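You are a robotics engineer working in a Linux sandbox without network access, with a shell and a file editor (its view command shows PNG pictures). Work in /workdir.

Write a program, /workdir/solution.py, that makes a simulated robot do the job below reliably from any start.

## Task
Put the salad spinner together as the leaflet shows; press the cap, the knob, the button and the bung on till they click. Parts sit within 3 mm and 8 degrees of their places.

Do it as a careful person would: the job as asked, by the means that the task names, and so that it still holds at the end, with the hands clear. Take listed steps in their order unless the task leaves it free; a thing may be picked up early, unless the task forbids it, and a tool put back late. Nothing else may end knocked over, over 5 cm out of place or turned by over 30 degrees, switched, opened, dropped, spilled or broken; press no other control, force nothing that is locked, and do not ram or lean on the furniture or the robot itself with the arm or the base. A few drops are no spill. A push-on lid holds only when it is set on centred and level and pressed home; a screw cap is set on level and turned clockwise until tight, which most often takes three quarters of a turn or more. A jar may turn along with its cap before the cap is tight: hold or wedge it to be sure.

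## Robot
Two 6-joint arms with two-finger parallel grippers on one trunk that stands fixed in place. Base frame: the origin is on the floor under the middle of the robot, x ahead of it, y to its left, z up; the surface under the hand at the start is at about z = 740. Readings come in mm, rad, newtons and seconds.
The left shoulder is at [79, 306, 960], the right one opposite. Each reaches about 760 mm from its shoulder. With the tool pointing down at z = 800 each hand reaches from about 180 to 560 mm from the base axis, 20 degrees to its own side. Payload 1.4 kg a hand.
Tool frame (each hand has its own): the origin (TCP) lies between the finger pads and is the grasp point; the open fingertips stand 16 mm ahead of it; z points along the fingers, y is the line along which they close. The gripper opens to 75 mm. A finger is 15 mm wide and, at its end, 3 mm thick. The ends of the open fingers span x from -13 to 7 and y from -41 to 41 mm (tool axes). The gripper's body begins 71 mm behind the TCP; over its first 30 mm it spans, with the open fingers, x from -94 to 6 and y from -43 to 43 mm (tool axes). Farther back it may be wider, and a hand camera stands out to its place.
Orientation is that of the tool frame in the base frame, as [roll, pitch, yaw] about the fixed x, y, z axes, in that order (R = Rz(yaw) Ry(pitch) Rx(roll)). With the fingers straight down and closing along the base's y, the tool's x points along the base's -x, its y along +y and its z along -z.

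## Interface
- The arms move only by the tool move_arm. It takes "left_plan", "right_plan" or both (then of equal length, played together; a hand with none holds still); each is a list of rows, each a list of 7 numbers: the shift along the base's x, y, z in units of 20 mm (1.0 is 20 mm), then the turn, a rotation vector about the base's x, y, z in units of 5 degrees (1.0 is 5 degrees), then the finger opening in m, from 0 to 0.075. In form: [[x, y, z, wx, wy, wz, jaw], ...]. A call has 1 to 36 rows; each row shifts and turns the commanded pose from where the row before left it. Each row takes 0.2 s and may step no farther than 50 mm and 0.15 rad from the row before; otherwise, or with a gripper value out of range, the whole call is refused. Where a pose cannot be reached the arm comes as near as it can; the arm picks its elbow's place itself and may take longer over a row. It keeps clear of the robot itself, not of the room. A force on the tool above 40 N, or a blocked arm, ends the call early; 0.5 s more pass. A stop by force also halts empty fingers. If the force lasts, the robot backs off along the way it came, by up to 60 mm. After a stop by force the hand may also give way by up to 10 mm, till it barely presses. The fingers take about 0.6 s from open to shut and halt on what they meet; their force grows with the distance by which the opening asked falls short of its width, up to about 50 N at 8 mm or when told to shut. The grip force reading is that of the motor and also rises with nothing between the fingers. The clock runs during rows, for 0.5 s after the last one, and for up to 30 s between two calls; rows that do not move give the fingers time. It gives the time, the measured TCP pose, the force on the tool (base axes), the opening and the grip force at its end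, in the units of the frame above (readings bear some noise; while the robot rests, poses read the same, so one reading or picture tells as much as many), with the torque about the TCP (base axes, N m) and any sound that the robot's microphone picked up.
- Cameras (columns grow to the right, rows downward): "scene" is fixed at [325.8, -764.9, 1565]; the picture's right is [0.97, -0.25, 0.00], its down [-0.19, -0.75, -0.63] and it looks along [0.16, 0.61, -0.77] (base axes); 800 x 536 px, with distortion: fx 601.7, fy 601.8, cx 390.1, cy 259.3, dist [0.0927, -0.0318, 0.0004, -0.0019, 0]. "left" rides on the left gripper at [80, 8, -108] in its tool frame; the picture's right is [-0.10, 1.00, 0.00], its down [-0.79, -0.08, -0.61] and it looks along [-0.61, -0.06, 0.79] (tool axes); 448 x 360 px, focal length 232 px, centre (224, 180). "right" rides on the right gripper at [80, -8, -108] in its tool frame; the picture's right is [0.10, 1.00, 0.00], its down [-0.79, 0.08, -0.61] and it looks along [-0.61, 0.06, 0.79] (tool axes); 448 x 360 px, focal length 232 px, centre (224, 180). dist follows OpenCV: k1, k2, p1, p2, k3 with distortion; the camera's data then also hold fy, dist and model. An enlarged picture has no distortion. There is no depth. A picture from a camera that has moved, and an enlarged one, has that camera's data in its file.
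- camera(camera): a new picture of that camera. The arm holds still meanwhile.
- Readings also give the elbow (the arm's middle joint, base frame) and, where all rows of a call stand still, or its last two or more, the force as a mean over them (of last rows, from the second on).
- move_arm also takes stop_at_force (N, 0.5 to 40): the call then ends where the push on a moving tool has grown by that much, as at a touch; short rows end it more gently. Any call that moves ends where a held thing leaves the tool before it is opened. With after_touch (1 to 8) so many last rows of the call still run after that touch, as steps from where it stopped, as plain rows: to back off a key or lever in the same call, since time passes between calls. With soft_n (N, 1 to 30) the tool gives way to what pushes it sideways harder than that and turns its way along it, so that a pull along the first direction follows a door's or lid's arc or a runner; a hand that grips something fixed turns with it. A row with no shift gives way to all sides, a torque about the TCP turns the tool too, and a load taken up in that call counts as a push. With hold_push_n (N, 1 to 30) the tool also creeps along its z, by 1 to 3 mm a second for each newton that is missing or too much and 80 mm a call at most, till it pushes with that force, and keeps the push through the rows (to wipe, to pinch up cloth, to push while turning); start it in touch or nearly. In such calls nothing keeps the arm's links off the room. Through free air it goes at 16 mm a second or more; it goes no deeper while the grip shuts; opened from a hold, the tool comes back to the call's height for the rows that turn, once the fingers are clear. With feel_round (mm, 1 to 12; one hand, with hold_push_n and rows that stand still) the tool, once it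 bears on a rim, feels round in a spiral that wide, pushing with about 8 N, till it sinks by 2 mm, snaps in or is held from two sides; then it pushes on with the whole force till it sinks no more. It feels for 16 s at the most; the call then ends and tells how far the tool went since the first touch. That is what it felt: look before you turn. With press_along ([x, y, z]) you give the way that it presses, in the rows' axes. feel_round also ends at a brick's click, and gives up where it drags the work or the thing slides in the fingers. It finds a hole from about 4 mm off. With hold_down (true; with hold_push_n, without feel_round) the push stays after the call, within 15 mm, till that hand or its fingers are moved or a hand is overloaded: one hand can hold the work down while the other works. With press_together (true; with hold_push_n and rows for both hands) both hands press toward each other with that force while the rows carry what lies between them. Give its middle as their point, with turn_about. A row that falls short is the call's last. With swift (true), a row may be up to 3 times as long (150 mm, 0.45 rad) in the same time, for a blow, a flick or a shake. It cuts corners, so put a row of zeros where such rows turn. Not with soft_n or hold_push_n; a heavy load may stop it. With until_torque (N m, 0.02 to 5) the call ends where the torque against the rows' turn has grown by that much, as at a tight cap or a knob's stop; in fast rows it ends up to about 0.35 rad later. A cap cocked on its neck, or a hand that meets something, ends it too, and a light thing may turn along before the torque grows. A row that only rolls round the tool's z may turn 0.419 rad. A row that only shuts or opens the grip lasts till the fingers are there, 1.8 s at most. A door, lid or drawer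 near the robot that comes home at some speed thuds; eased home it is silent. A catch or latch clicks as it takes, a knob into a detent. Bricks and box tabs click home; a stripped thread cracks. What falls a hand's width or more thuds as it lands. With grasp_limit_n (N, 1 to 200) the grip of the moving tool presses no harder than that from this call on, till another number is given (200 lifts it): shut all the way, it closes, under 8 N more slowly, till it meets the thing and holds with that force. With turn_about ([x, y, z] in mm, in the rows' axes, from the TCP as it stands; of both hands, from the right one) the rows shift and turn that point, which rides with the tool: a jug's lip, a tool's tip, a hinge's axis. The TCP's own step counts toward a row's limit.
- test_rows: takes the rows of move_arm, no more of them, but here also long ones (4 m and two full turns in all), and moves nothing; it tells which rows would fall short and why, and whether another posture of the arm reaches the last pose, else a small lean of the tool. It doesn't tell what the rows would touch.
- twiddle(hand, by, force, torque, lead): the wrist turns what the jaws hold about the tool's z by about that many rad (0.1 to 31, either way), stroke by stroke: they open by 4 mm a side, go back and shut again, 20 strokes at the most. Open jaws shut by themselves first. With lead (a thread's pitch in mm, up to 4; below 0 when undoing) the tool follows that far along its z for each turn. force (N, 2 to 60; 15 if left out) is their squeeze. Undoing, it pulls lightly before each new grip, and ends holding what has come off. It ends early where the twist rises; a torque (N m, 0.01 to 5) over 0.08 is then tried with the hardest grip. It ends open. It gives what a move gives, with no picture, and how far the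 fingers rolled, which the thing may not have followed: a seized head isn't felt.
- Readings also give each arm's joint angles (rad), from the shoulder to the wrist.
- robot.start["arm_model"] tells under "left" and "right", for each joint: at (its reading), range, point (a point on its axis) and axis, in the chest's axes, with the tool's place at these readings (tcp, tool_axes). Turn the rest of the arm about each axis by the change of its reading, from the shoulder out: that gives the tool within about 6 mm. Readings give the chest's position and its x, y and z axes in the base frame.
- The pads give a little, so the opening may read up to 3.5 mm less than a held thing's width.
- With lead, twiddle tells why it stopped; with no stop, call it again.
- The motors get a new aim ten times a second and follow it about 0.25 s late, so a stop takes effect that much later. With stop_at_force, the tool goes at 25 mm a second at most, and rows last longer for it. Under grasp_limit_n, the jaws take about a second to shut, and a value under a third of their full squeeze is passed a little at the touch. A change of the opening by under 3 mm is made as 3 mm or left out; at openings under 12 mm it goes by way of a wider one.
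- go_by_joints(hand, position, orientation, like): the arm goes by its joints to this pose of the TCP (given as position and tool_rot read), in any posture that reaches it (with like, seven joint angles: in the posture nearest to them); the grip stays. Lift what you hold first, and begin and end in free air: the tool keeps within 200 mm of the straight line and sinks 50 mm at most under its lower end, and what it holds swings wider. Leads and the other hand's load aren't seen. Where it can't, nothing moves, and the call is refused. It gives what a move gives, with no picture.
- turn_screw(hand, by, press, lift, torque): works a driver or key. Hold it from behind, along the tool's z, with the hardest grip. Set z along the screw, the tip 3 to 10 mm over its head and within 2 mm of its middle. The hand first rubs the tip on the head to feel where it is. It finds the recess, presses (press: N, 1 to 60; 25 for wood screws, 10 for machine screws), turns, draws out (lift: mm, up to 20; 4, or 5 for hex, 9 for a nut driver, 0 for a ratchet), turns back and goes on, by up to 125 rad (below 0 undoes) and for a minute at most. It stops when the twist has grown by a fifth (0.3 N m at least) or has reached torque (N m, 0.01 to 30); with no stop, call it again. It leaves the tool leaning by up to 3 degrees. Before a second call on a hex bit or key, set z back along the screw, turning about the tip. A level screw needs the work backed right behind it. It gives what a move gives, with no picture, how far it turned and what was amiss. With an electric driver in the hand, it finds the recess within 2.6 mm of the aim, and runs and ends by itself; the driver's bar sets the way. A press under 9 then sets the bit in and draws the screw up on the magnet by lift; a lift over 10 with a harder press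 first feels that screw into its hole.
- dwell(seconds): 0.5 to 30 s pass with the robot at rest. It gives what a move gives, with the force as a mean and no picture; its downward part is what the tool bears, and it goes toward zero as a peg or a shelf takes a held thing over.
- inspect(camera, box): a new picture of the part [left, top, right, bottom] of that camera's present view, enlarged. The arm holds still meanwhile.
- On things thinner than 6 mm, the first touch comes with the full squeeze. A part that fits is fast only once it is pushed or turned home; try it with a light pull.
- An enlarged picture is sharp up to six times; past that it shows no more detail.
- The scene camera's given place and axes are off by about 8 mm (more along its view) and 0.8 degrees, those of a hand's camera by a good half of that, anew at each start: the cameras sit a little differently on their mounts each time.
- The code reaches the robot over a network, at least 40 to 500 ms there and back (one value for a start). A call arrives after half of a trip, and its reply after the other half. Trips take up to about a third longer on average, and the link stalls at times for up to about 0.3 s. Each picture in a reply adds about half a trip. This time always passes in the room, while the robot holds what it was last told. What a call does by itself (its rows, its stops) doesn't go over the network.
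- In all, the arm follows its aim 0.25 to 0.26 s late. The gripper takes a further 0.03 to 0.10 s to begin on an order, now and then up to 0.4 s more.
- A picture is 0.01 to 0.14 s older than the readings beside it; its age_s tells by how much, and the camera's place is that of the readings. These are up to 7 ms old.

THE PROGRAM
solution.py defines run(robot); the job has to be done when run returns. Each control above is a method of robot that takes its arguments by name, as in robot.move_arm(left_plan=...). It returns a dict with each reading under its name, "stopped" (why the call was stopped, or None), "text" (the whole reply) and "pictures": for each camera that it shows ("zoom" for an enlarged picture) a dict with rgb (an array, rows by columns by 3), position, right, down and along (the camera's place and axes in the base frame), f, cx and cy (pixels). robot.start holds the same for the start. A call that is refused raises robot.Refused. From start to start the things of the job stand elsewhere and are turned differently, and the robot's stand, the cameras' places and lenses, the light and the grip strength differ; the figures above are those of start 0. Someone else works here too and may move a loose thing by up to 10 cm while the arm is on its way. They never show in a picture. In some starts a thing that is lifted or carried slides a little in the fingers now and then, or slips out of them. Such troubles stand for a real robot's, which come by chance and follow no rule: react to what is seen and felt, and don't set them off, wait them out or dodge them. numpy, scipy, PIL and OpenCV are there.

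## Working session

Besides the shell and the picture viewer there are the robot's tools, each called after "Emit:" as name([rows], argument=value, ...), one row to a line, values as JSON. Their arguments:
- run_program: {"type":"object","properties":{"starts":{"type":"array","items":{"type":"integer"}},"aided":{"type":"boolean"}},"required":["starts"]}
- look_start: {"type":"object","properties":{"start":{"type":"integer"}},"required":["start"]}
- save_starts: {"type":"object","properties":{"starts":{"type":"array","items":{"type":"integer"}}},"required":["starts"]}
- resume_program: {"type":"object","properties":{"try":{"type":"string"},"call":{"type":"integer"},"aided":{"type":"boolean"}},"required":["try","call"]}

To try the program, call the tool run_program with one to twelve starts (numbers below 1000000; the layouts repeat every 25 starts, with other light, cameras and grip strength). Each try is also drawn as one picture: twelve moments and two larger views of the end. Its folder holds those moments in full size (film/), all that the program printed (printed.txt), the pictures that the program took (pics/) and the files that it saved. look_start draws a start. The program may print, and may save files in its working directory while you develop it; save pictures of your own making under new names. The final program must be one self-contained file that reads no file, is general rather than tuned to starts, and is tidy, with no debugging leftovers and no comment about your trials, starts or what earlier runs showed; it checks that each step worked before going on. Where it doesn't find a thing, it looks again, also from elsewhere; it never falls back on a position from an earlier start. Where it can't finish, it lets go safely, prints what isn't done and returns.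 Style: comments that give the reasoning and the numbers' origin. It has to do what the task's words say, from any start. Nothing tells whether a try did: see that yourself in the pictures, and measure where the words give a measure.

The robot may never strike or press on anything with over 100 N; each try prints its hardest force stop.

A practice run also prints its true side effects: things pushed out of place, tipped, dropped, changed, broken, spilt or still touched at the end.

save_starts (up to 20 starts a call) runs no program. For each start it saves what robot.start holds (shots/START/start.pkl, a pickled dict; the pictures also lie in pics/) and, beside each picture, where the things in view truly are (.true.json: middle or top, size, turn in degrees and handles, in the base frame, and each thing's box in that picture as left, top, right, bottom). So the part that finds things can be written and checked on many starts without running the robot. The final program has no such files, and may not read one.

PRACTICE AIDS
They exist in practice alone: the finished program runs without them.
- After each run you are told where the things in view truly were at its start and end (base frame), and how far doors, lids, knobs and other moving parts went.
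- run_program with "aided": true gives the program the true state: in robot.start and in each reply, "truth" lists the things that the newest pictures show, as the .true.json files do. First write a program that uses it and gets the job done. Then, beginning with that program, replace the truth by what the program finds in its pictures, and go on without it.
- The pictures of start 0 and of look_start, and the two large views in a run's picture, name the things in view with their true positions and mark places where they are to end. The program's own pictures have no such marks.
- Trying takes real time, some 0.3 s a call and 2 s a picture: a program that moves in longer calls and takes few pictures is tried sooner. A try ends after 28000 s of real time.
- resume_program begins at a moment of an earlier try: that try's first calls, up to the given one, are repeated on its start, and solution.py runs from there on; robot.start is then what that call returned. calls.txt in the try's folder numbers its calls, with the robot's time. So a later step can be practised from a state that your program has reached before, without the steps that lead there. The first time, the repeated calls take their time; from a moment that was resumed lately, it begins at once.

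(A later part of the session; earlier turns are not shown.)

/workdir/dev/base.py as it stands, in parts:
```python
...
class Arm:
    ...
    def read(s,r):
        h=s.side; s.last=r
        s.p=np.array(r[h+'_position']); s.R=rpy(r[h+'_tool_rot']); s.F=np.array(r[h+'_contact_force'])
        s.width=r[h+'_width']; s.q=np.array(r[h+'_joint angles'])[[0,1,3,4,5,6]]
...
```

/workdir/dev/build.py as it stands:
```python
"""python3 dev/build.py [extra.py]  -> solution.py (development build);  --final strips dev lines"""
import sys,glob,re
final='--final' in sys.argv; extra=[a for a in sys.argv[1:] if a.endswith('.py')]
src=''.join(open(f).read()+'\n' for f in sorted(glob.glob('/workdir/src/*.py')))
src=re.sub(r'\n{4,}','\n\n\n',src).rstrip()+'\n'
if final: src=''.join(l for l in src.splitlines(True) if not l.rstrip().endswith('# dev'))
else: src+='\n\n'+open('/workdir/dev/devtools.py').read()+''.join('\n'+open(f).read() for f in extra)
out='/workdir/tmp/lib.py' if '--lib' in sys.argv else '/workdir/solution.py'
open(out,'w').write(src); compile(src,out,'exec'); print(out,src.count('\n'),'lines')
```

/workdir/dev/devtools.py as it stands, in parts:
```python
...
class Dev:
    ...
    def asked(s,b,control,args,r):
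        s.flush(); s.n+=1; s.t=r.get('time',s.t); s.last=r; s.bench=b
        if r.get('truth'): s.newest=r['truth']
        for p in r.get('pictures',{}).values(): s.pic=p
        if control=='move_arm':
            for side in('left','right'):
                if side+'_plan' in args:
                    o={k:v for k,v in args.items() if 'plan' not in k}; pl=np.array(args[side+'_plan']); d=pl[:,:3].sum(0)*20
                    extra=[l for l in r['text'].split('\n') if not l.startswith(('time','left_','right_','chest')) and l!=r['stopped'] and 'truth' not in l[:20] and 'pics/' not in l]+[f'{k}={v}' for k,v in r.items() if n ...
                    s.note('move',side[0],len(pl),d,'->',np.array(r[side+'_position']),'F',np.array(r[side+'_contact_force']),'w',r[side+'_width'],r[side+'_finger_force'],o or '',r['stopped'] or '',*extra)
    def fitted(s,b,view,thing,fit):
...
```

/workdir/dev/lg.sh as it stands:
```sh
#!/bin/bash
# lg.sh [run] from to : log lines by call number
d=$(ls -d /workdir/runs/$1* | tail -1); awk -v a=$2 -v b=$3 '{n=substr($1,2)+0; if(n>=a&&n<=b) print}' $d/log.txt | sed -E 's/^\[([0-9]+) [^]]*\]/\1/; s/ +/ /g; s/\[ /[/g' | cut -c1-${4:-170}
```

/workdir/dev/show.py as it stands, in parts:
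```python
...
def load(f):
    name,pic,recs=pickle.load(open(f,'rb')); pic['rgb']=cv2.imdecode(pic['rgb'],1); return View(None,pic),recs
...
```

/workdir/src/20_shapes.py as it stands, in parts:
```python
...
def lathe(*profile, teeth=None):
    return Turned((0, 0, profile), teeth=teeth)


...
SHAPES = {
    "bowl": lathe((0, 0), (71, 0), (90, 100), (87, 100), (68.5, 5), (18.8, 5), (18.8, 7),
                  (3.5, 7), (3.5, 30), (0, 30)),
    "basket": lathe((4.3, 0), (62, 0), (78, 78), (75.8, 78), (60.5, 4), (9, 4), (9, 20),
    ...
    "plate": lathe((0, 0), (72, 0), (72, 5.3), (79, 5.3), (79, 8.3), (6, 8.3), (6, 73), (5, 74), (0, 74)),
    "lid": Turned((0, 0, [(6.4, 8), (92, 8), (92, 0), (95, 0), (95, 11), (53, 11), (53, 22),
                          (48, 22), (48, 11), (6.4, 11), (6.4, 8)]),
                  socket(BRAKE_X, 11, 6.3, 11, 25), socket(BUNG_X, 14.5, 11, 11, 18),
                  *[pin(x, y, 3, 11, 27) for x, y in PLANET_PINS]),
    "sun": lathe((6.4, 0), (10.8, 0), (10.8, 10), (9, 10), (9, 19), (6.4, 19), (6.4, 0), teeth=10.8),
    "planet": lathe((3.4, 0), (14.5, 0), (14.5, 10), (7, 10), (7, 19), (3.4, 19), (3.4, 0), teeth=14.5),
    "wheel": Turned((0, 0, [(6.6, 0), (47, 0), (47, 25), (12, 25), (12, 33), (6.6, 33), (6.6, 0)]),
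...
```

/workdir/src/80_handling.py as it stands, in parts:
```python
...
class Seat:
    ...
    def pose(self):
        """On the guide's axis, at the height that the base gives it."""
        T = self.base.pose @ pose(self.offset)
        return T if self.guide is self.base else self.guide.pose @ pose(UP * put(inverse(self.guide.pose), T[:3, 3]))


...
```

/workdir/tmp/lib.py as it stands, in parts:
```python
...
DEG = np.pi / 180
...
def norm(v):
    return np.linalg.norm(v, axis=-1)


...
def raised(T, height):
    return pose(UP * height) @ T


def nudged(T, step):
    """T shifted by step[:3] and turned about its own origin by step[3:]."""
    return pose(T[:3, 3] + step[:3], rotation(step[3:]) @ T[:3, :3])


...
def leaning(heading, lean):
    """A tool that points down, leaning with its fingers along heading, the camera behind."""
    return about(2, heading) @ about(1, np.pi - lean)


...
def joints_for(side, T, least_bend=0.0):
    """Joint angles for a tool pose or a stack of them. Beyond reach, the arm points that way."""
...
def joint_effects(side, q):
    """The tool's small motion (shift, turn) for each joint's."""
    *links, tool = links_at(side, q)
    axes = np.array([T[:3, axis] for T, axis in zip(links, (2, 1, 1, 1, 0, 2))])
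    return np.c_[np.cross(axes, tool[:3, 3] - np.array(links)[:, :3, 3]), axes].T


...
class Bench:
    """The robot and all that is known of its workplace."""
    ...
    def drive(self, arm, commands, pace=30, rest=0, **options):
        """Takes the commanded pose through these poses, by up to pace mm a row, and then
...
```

View /workdir/tmp/m.png

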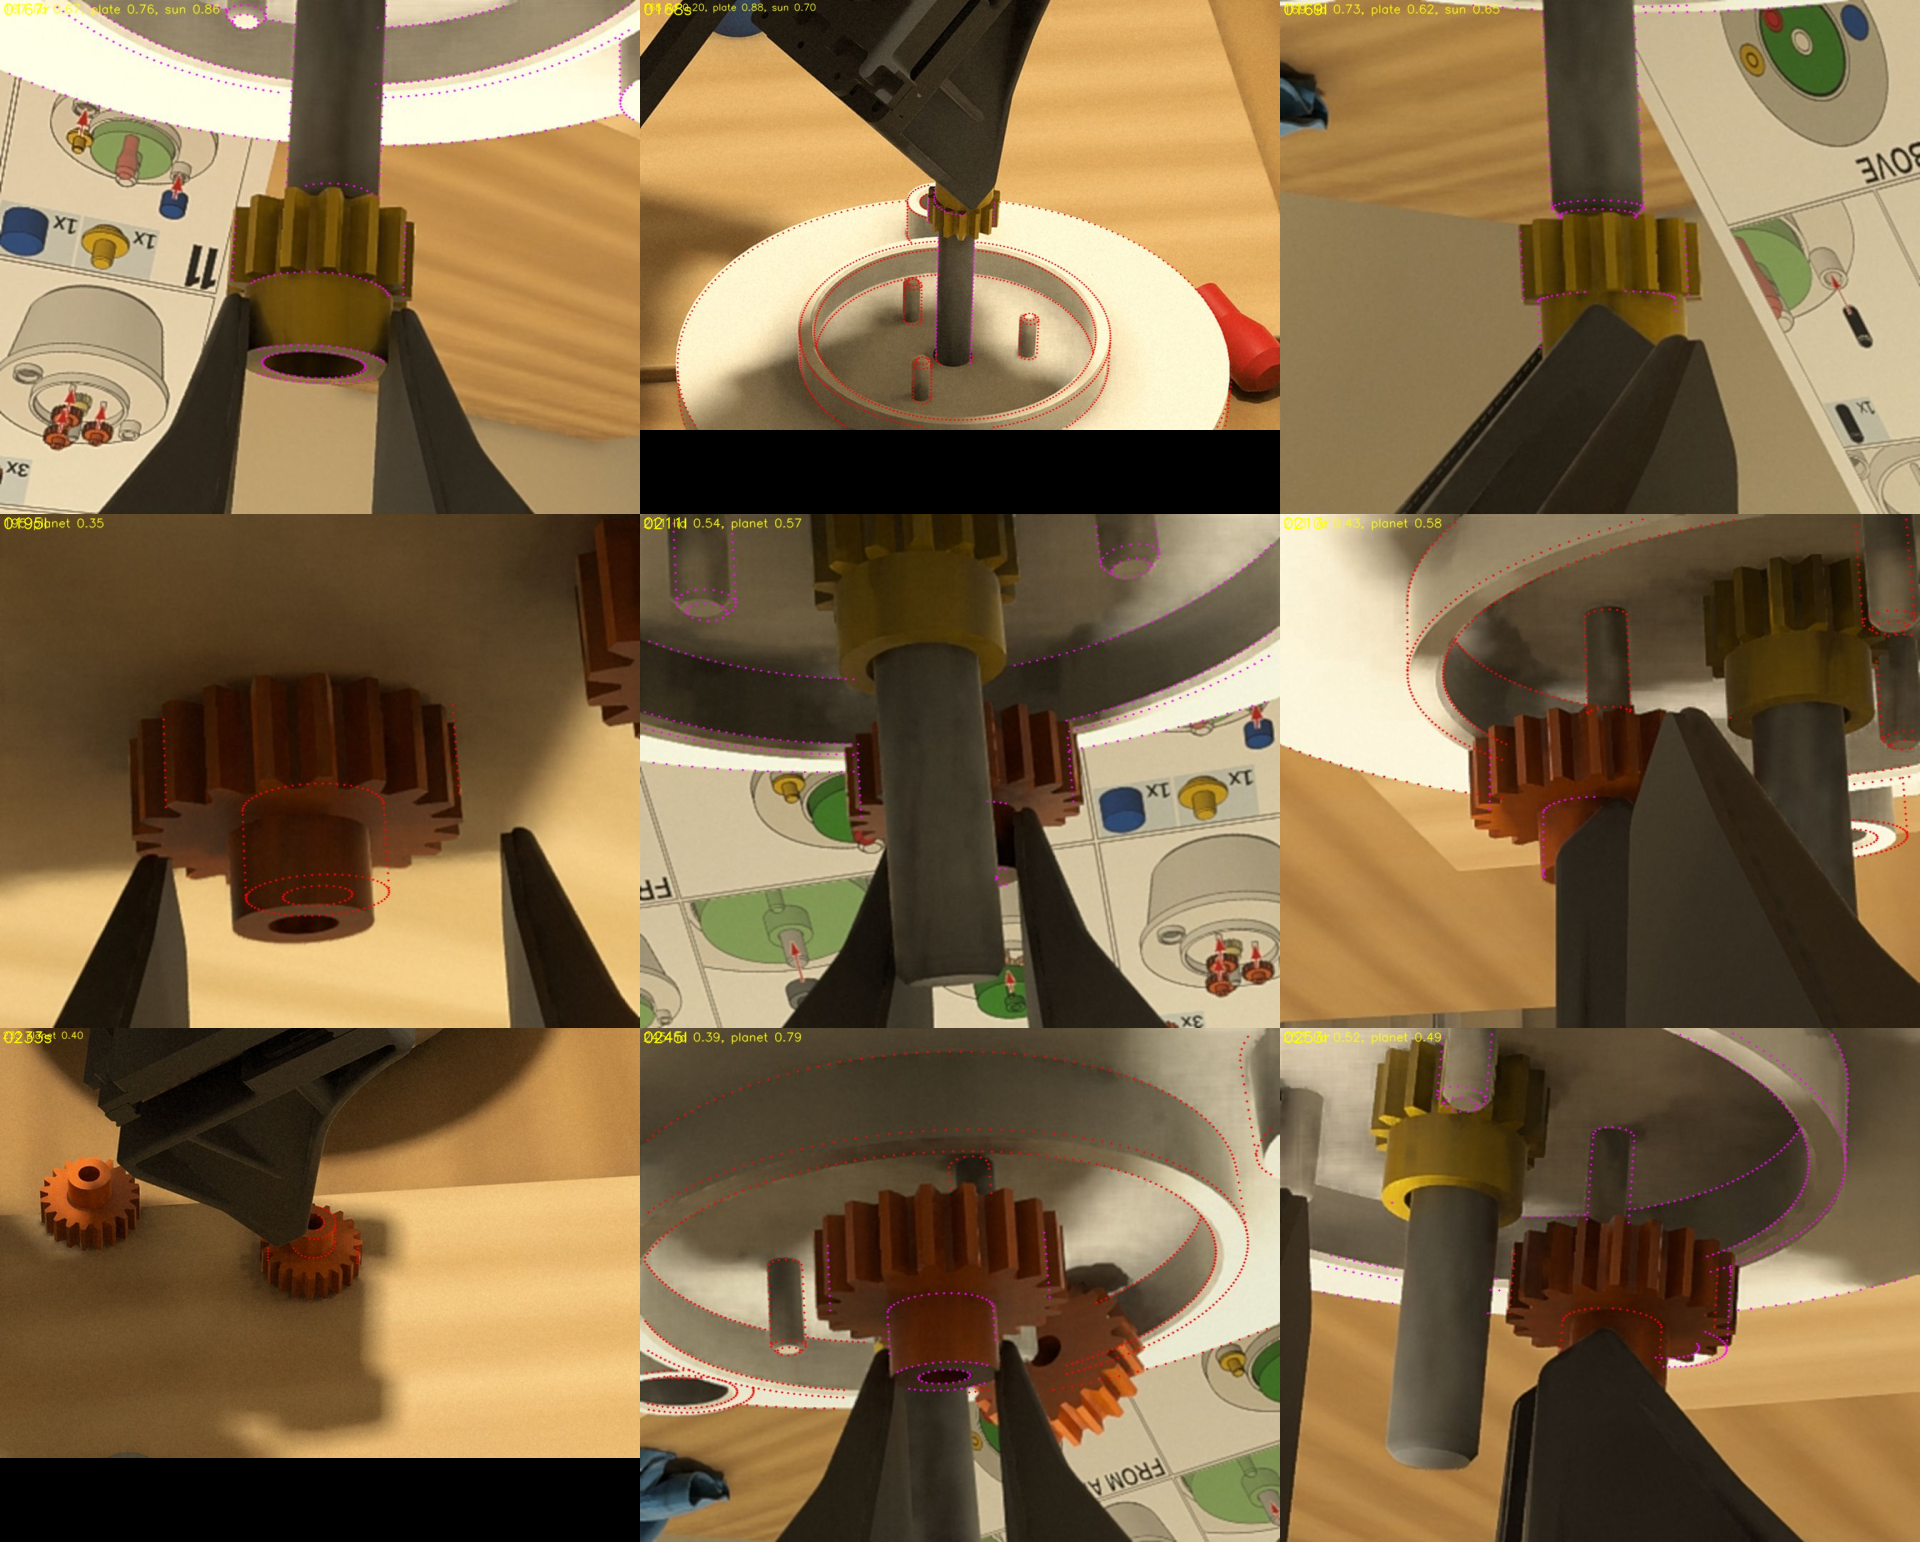

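```bash
cd /workdir; python3 - <<'EOF'
s=open('dev/devtools.py').read()
s=s.replace("and l!=r['stopped'] and 'truth' not in l[:20] and 'pics/' not in l]+[f'{k}={v}' for k,v in r.items() if not k.startswith(('time','left_','right_','chest','text','pictures','truth','stopped'))]",
 "and l!=r['stopped'] and 'truth' not in l[:20] and 'pics/' not in l and 'joints allow' not in l]")
s=s.replace("o or '',r['stopped'] or ''","*[f'{k}={v}' for k,v in o.items() if k!='press_along'],(r['stopped'] or '').split(';')[0]")
open('dev/devtools.py','w').write(s)
EOF
cat > dev/exp3.py <<'EOF'
def run(robot):
    b=Bench(robot); out=[]; a=b.arms[0]; a.jaw=0
    def go(T,pace=10):
        r=b.drive(a,[T],pace,rest=2); out.append((joints_for('left',a.command),a.q,np.r_[r['left_contact_force'],r['left_ft_torque']],a.read,r['stopped']))
    for T in (pose((400,390,790))@leaning(10*DEG,0),pose((560,210,790))@leaning(-10*DEG,45*DEG),pose((420,385,790))@leaning(50*DEG,40*DEG)):
        b.drive(a,[raised(a.command,80),raised(T,80),T],30)
        while a.force[2]<12: go(raised(a.command,-4))
        C=a.command
        for k in range(6):
            for s in (1,-1): go(nudged(C,np.eye(6)[k]*s*(4 if k<3 else 3*DEG)))
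        go(C); go(raised(C,10)); go(raised(C,30))
    pickle.dump(out,open('stiff.pkl','wb'))
EOF
python3 dev/build.py dev/exp3.py; dev/lg.sh 014 330 400 200 | grep -v 'fit .* ok' | sed 's/right joints.*//; s/left joints.*//' | tail -12
```

```text
/workdir/solution.py 1409 lines
347 fit right basket not visible
347 fit right px0.6 plate m0.14 n17 s0.0 BAD d [0.02 -0.01 -0.01] [0. 0.01 -0. ]
347 fit right px0.6 wheel m0.40 n32 s3.0 BAD d [0.51 -0.07 -3.45] [0.09 0.13 1.05]
349 fit scene collar not visible
350 move r 2 [4.46 5.27 -10.06] -> [425.3 -215.1 768.7] F [0.2 -0.2 2.2] w 39.5 0.0 
352 move r 2 [-0.06 2.91 -7.19] -> [427. -210.1 761.7] F [-1.5 -0.6 0.8] w 39.5 0.1 
353 move r 1 [0.85 -1.7 -1.85] -> [428.4 -211.9 760. ] F [0.4 0.6 0.7] w 39.5 0.0 
353 at grasp, off [-0.44 -0.49 -0.18 0.07 -0.07 0.02]
354 move r 2 [0. 0. 0.] -> [428.9 -211.5 760.5] F [0.2 -0.2 1.6] w 19.6 56.8 
355 move r 3 [0. 0. 22.] -> [433.3 -212.1 780.8] F [0.2 0.7 -1.7] w 19.6 57.6 
356 in hand [1.26 0.06 0.2 -0.03 0.62 0.02]
357 move r 20 [71.93 237.78 131.93] -> [459.8 -177.4 946. ] F [-2.3 -1.1 -1.1] w 0.0 38.4 stopped in row 10 (right hand): the held thing left the tool; the commanded pose is now the measured one right
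```

Emit:
run_program(starts=[26], aided=true)

```text
start 26: the program ran to its end; ended at 205 s after 137 calls; force stops 0; side effects: none; picture: runs/015_start26/film.png
truly, at the start (base frame, mm): spinner bowl middle [508.0, 40.0, 790.0], turned -90.0 degrees; spinner basket middle [586.0, 380.0, 787.0], turned -90.0 degrees; drive plate middle [430.0, 256.0, 785.0], turned -90.0 degrees; spinner lid middle [570.0, -283.0, 761.0], turned -90.0 degrees; small gear middle [617.0, -115.0, 757.0], turned 20.0 degrees; planet gear middle [573.0, -128.0, 757.0], turned -90.0 degrees; planet gear middle [498.0, -118.0, 757.0], turned -8.0 degrees; planet gear middle [428.0, -91.0, 757.0], turned 43.0 degrees; crank wheel middle [386.0, -325.0, 768.0], turned 119.0 degrees; spacer collar middle [433.0, -208.0, 752.0], turned -90.0 degrees; brake plunger middle [623.0, 69.0, 751.0], turned 112.0 degrees; centre cap middle [373.0, -142.0, 755.0], turned -52.0 degrees; crank knob middle [638.0, 160.0, 754.0], turned -140.0 degrees; brake button middle [453.0, 428.0, 759.0], turned -90.0 degrees; bung middle [367.0, 460.0, 759.0], turned -176.0 degrees; gear board middle [508.0, -238.0, 744.0], turned -90.0 degrees
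truly, at the end (base frame, mm): spinner bowl middle [508.0, 40.0, 790.0], turned -90.0 degrees; spinner basket middle [588.0, 380.0, 787.0], turned -90.0 degrees; drive plate middle [453.0, 263.0, 785.0], turned -90.0 degrees; spinner lid middle [570.0, -283.0, 761.0], turned -90.0 degrees; small gear middle [617.0, -115.0, 757.0], turned 20.0 degrees; planet gear middle [573.0, -128.0, 757.0], turned -90.0 degrees; planet gear middle [498.0, -118.0, 757.0], turned -8.0 degrees; planet gear middle [428.0, -91.0, 757.0], turned 43.0 degrees; crank wheel middle [386.0, -325.0, 768.0], turned 119.0 degrees; spacer collar middle [433.0, -208.0, 752.0], turned -90.0 degrees; brake plunger middle [623.0, 69.0, 751.0], turned 112.0 degrees; centre cap middle [373.0, -142.0, 755.0], turned -52.0 degrees; crank knob middle [638.0, 160.0, 754.0], turned -143.0 degrees; brake button middle [455.0, 428.0, 759.0], turned -90.0 degrees; bung middle [369.0, 460.0, 759.0], turned -176.0 degrees; basket board middle [510.0, 318.0, 744.0], turned -90.0 degrees
```

```bash
cd /workdir; python3 dev/build.py --lib >/dev/null; cat > tmp/k.py <<'EOF'
exec(open('/workdir/tmp/lib.py').read())
o=pickle.load(open('runs/015_start26/stiff.pkl','rb'))
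L=np.array([c-q for c,q,w,T,s in o]); tau=np.array([-(joint_effects('left',q).T@(w*[1,1,1,1e3,1e3,1e3]))/1e3 for c,q,w,T,s in o])
print([s for *_,s in o if s], 'Fmax',max(norm(w[:3]) for c,q,w,T,s in o))
for j in range(6):
    A=np.c_[L[:,j],np.ones(len(L))]; x=np.linalg.lstsq(A,tau[:,j],rcond=None)[0]
    print(j,'K',x[0].round(1),'off',x[1].round(2),'res',(A@x-tau[:,j]).std().round(3),'range',tau[:,j].min().round(2),tau[:,j].max().round(2))
EOF
python3 tmp/k.py
```

```text
[] Fmax 25.19900791697959
0 K 46.7 off -0.09 res 0.31 range -0.48 1.61
1 K 154.7 off 0.19 res 1.071 range -0.82 7.49
2 K 22.0 off 0.31 res 0.707 range -1.32 2.9
3 K 11.6 off 0.25 res 0.303 range -0.77 1.35
4 K 5.5 off 0.06 res 0.115 range -0.23 0.46
5 K 3.3 off -0.02 res 0.052 range -0.22 0.11
```

```bash
cd /workdir; cat >> tmp/k.py <<'EOF'
for i in list(range(0,len(o),4)): print(i,o[i][2],'| lag',L[i]/DEG,'| tau',tau[i])
EOF
python3 tmp/k.py | tail -34 | cut -c1-190
```

```text
0 [ 1.4   0.5   1.8  -0.03  0.02  0.01] | lag [ 0.01 -0.08  0.13 -0.95  0.    0.01] | tau [ 0.07  0.29  0.63  0.25 -0.01 -0.01]
4 [ 1.7   1.3   2.   -0.02  0.03 -0.04] | lag [ 0.4  -0.21  0.12 -1.16  0.05  0.11] | tau [-0.01  0.32  0.83  0.38  0.1  -0.1 ]
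8 [ 2.6   1.4   0.9  -0.02 -0.02 -0.06] | lag [ 0.4  -0.35  0.57 -1.42  0.03 -0.  ] | tau [ 0.11  0.11  0.87  0.67  0.   -0.12]
12 [ 2.4   1.4   1.   -0.05  0.04 -0.02] | lag [ 0.19 -0.28  0.56 -1.49  0.02  0.02] | tau [ 0.04  0.12  0.82  0.56  0.02 -0.08]
16 [-0.4  -0.6   1.4   0.01  0.02  0.01] | lag [ 0.22 -0.14  0.65 -1.4   0.   -0.07] | tau [ 0.07  0.32  0.12 -0.22 -0.01  0.04]
20 [ 0.7  -0.2   0.7  -0.01  0.    0.  ] | lag [ 0.23 -0.22  0.58 -1.26  0.01 -0.12] | tau [ 0.14  0.16  0.29  0.09 -0.08  0.01]
24 [ 0.   -0.1   1.2   0.    0.04  0.01] | lag [ 0.23  0.09  0.22 -1.21  0.   -0.05] | tau [ 0.01  0.24  0.2  -0.1   0.03  0.01]
28 [ 0.8  -0.7   1.5   0.02  0.   -0.05] | lag [ 0.19 -0.16  0.76 -1.5   0.01 -0.09] | tau [ 0.31  0.37  0.43  0.04 -0.11 -0.02]
32 [-1.2   0.4   1.2   0.01  0.    0.  ] | lag [ 0.35  0.12  0.5  -1.37  0.06 -0.05] | tau [-0.25  0.23 -0.04 -0.26  0.18 -0.02]
36 [-0.1  -0.7   1.6  -0.03  0.    0.03] | lag [ 0.07  0.04  0.51 -1.45  0.01 -0.16] | tau [ 0.11  0.33  0.16 -0.18 -0.09  0.06]
40 [ 0.    0.1   0.    0.03 -0.02 -0.02] | lag [ 0.09 -0.23  0.43 -1.19  0.06 -0.19] | tau [-0.    0.04  0.05  0.04  0.03 -0.02]
44 [ 0.   -0.3   1.    0.    0.03 -0.03] | lag [ 0.15  0.28  0.33 -1.5   0.01 -0.14] | tau [ 0.09  0.19  0.1  -0.1  -0.01 -0.02]
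48 [-0.5   0.4   1.3  -0.02  0.01 -0.04] | lag [ 0.21  0.05  0.34 -1.28  0.01 -0.19] | tau [-0.11  0.25  0.1  -0.13  0.11 -0.06]
52 [-0.6   0.2   1.7  -0.01  0.04  0.02] | lag [ 0.16  0.37  0.34 -1.61  0.01 -0.12] | tau [-0.14  0.29  0.06 -0.22  0.12  0.01]
56 [-0.6   0.2   0.7  -0.05 -0.01 -0.05] | lag [ 0.21  0.05  0.2  -1.14  0.01 -0.19] | tau [-0.07  0.08 -0.09 -0.15  0.04 -0.06]
60 [ 0.1   0.5   1.1  -0.04  0.01 -0.06] | lag [ 0.19  0.17  0.31 -1.38  0.01 -0.21] | tau [-0.03  0.28  0.26  0.    0.06 -0.08]
64 [-0.2  -0.3   1.9  -0.02  0.04 -0.01] | lag [ 0.21  0.13  0.3  -1.43  0.06 -0.19] | tau [ 0.05  0.34  0.06 -0.2   0.01  0.  ]
68 [-1.6  -1.    2.4   0.03  0.   -0.04] | lag [ 0.19  0.08  0.22 -1.3   0.06 -0.21] | tau [ 0.04  0.19 -0.54 -0.54  0.05  0.  ]
72 [-0.3  -0.1   1.    0.    0.02  0.01] | lag [ 0.07  0.19  0.24 -1.42  0.06 -0.21] | tau [-0.03  0.15 -0.06 -0.13  0.04  0.01]
76 [ 1.5   0.1   0.9  -0.01 -0.02 -0.03] | lag [ 0.14  0.05  0.16 -1.83  0.37  0.37] | tau [ 0.21  0.53  0.71  0.3  -0.1  -0.03]
80 [-0.6  -0.5  17.2   0.   -0.35 -0.05] | lag [ 0.    1.12  0.26 -3.2   0.6  -0.1 ] | tau [ 0.07  4.06  1.52 -0.65  0.2  -0.03]
84 [ 1.1   1.   -1.7  -0.01 -0.01  0.01] | lag [ 0.09  0.2  -0.06 -2.15  0.52  0.57] | tau [-0.07 -0.05  0.5   0.41  0.01 -0.03]
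88 [ 1.8   0.4  -1.2   0.03  0.03 -0.03] | lag [ 0.12 -0.08  0.14 -0.8   0.31 -0.28] | tau [ 0.19  0.1   0.66  0.46 -0.06 -0.05]
92 [-0.3   0.8   2.3  -0.02  0.04 -0.03] | lag [ 0.41  0.81  0.34 -2.03 -0.29 -0.2 ] | tau [-0.34  1.    0.52  0.19  0.08 -0.03]
96 [-4.1   0.2  11.7   0.04  0.11  0.01] | lag [ 0.21  1.45  0.28 -0.89 -0.31 -0.22] | tau [ 0.27  4.88  2.01  0.73 -0.07  0.02]
100 [-7.    0.8  12.7   0.03  0.05  0.02] | lag [ 0.37  1.01  0.36  1.93 -0.71  0.18] | tau [ 0.23  4.98  1.33  0.49 -0.08  0.03]
104 [-4.7   0.7  11.   -0.06  0.01  0.  ] | lag [ 0.26  0.89  0.73  1.83 -0.65  0.66] | tau [ 0.1   4.64  1.74  0.72 -0.    0.03]
108 [-0.7   0.2   5.5  -0.01 -0.08 -0.05] | lag [ 0.29  0.92  0.25  2.97 -0.55 -0.22] | tau [ 0.01  2.71  1.58  0.78 -0.01 -0.04]
112 [ 0.1   0.3  -1.8   0.01 -0.05 -0.01] | lag [ 0.23 -0.17  0.21 -0.63 -0.45 -0.49] | tau [-0.15 -0.82 -0.51 -0.19  0.06 -0.03]
116 [ 0.2   0.1   2.5  -0.02  0.03 -0.02] | lag [-0.06  1.01 -0.23 -1.35 -1.15 -0.24] | tau [ 0.    0.86  0.65  0.23  0.09 -0.02]
120 [-1.8  -3.6  13.   -0.03  0.14 -0.03] | lag [ 0.35  0.97  0.27 -1.22  0.15 -0.27] | tau [ 1.16  3.92  1.95  0.56  0.05 -0.04]
124 [-8.6  -5.7  22.6  -0.06  0.19 -0.01] | lag [ 0.54  1.58  0.07 -1.92  0.96  0.01] | tau [ 1.33  5.87  1.11 -0.18  0.46 -0.22]
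128 [-3.8  -3.   14.8  -0.02  0.17  0.01] | lag [ 0.47  1.15 -0.11 -1.15  0.97 -0.03] | tau [ 0.74  4.17  1.54  0.45  0.35 -0.09]
132 [ 0.5  -0.7  -2.3   0.01 -0.02 -0.02] | lag [ 0.23  0.44 -0.6  -0.04 -0.07 -0.44] | tau [ 0.31 -0.69 -0.33 -0.09 -0.23  0.03]
```

```bash
cd /workdir; grep move runs/015_start26/log.txt | sed -n '1,4p;10,14p;40,42p;76,84p' | cut -c1-200
```

```text
[1 1s r1] move l 16 [ 125.3  -45.4 -190.9] -> [ 276.6  436.1 1030.8] F [-2.4 -1.2 -1.5] w 0.0 43.3  left hand out of reach, approached as far as the arm can: row 3 (row 3: joint 4 at its end (1 is at 
[2 3s r2] move l 3 [ 0.  0. -4.] -> [ 273.6  434.5 1027.6] F [1.4 0.5 1.8] w 0.0 43.1 
[3 4s r3] move l 3 [ 0.  0. -4.] -> [ 273.2  434.7 1024.1] F [0.9 0.2 0.2] w 0.0 43.2 
[4 6s r4] move l 3 [ 0.  0. -4.] -> [ 273.6  433.8 1020.4] F [1.9 1.7 0.3] w 0.0 42.6 
[10 14s r11] move l 3 [ 0.  0. -4.] -> [274.4 433.1 996.5] F [2.6 1.4 0.9] w 0.0 43.0 
[11 16s r12] move l 3 [ 0.  0. -4.] -> [274.3 433.4 990.7] F [2.1 1.7 1.2] w 0.0 43.5 
[12 17s r14] move l 3 [ 0.  0. -4.] -> [274.1 432.7 987.7] F [2.3 1.1 1.2] w 0.0 43.3 
[13 18s r15] move l 3 [ 0.  0. -4.] -> [273.6 433.  984. ] F [2.  0.8 0.6] w 0.0 42.5 
[14 20s r16] move l 3 [ 0.  0. -4.] -> [273.7 433.7 980.8] F [2.4 1.4 1. ] w 0.0 42.8 
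[40 58s r45] move l 3 [ 0.  0. -4.] -> [274.9 435.  877.3] F [-0.1  0.   0.5] w 0.0 42.3 
[41 59s r46] move l 3 [ 0.  0. -4.] -> [274.5 434.6 871.8] F [-0.5 -0.1  1.1] w 0.0 43.2 
[42 61s r47] move l 3 [ 0.  0. -4.] -> [274.3 434.8 868.1] F [0.  0.1 0. ] w 0.0 42.5 
[76 110s r90] move l 3 [ 0.  0. -4.] -> [272.3 434.  736.5] F [-0.4 -0.9 13.6] w 0.0 42.9 
[77 111s r92] move l 3 [4. 0. 0.] -> [272.6 433.4 736.5] F [-0.8 -0.1 12.7] w 0.0 42.0 
[78 112s r93] move l 3 [-8.  0.  0.] -> [267.  433.4 732.7] F [1.5 0.1 0.9] w 0.0 43.2 
[79 114s r94] move l 3 [4. 4. 0.] -> [268.4 436.2 734.1] F [-2.4 -2.4  1. ] w 0.0 42.8 
[80 115s r95] move l 3 [ 0. -8.  0.] -> [269.5 433.9 734.3] F [1.  2.  3.4] w 0.0 43.5 
[81 117s r97] move l 3 [0. 4. 4.] -> [270.  434.4 735.9] F [ 0.   0.6 -1.7] w 0.0 42.4 
[82 118s r98] move l 3 [ 0.  0. -8.] -> [269.8 434.6 734.3] F [-0.6 -0.5 17.2] w 0.0 42.7 
[83 120s r99] move l 3 [0. 0. 4.] -> [268.8 432.5 733.6] F [1.3 0.8 1.1] w 0.0 42.6 
[84 121s r101] move l 3 [0. 0. 0.] -> [268.4 434.  733.8] F [-2.3 -1.   0.3] w 0.0 42.6 
```

```bash
cd /workdir; python3 - <<'EOF'
s=open('src/20_shapes.py').read()
s=s.replace('''"sun": lathe((6.4, 0), (10.8, 0), (10.8, 10), (9, 10), (9, 19), (6.4, 19), (6.4, 0), teeth=10.8),''','''"sun": lathe((6.4, 0), (11.85, 0), (11.85, 10), (9, 10), (9, 19), (6.4, 19), (6.4, 0), teeth=11.85),''')
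s=s.replace('''(14.5, 0), (14.5, 10), (7, 10), (7, 19), (3.4, 19), (3.4, 0), teeth=14.5)''','''(16.4, 0), (16.4, 10), (7, 10), (7, 19), (3.4, 19), (3.4, 0), teeth=16.4)''')
s=s.replace('''(53, 22),
                          (48, 22), (48, 11),''','''(53, 22),
                          (49.5, 22), (48, 20.5), (48, 11),''')
s=s.replace('''lathe((0, 0), (71, 0), (90, 100), (87, 100), (68.5, 5), (18.8, 5), (18.8, 7),
                  (3.5, 7), (3.5, 30), (0, 30))''','''lathe((0, 0), (66, 0), (72, 5), (90, 100), (87, 100), (68.5, 5), (3.5, 5), (3.5, 30), (0, 30))''')
open('src/20_shapes.py','w').write(s)
EOF
python3 dev/build.py --lib; V=runs/014_start1/v; python3 dev/show.py tmp/m.png 3 640 $V/0167.pkl:sun:20 $V/0158.pkl:sun:20 $V/0151.pkl:sun:20 $V/0245.pkl:planet:24 $V/0245.pkl:lid $V/0213.pkl:lid runs/011_start1/v/0051.pkl:bowl runs/011_start1/v/0050.pkl:bowl:100@20 $V/0356.pkl:collar:20
```

```text
/workdir/tmp/lib.py 1395 lines
```

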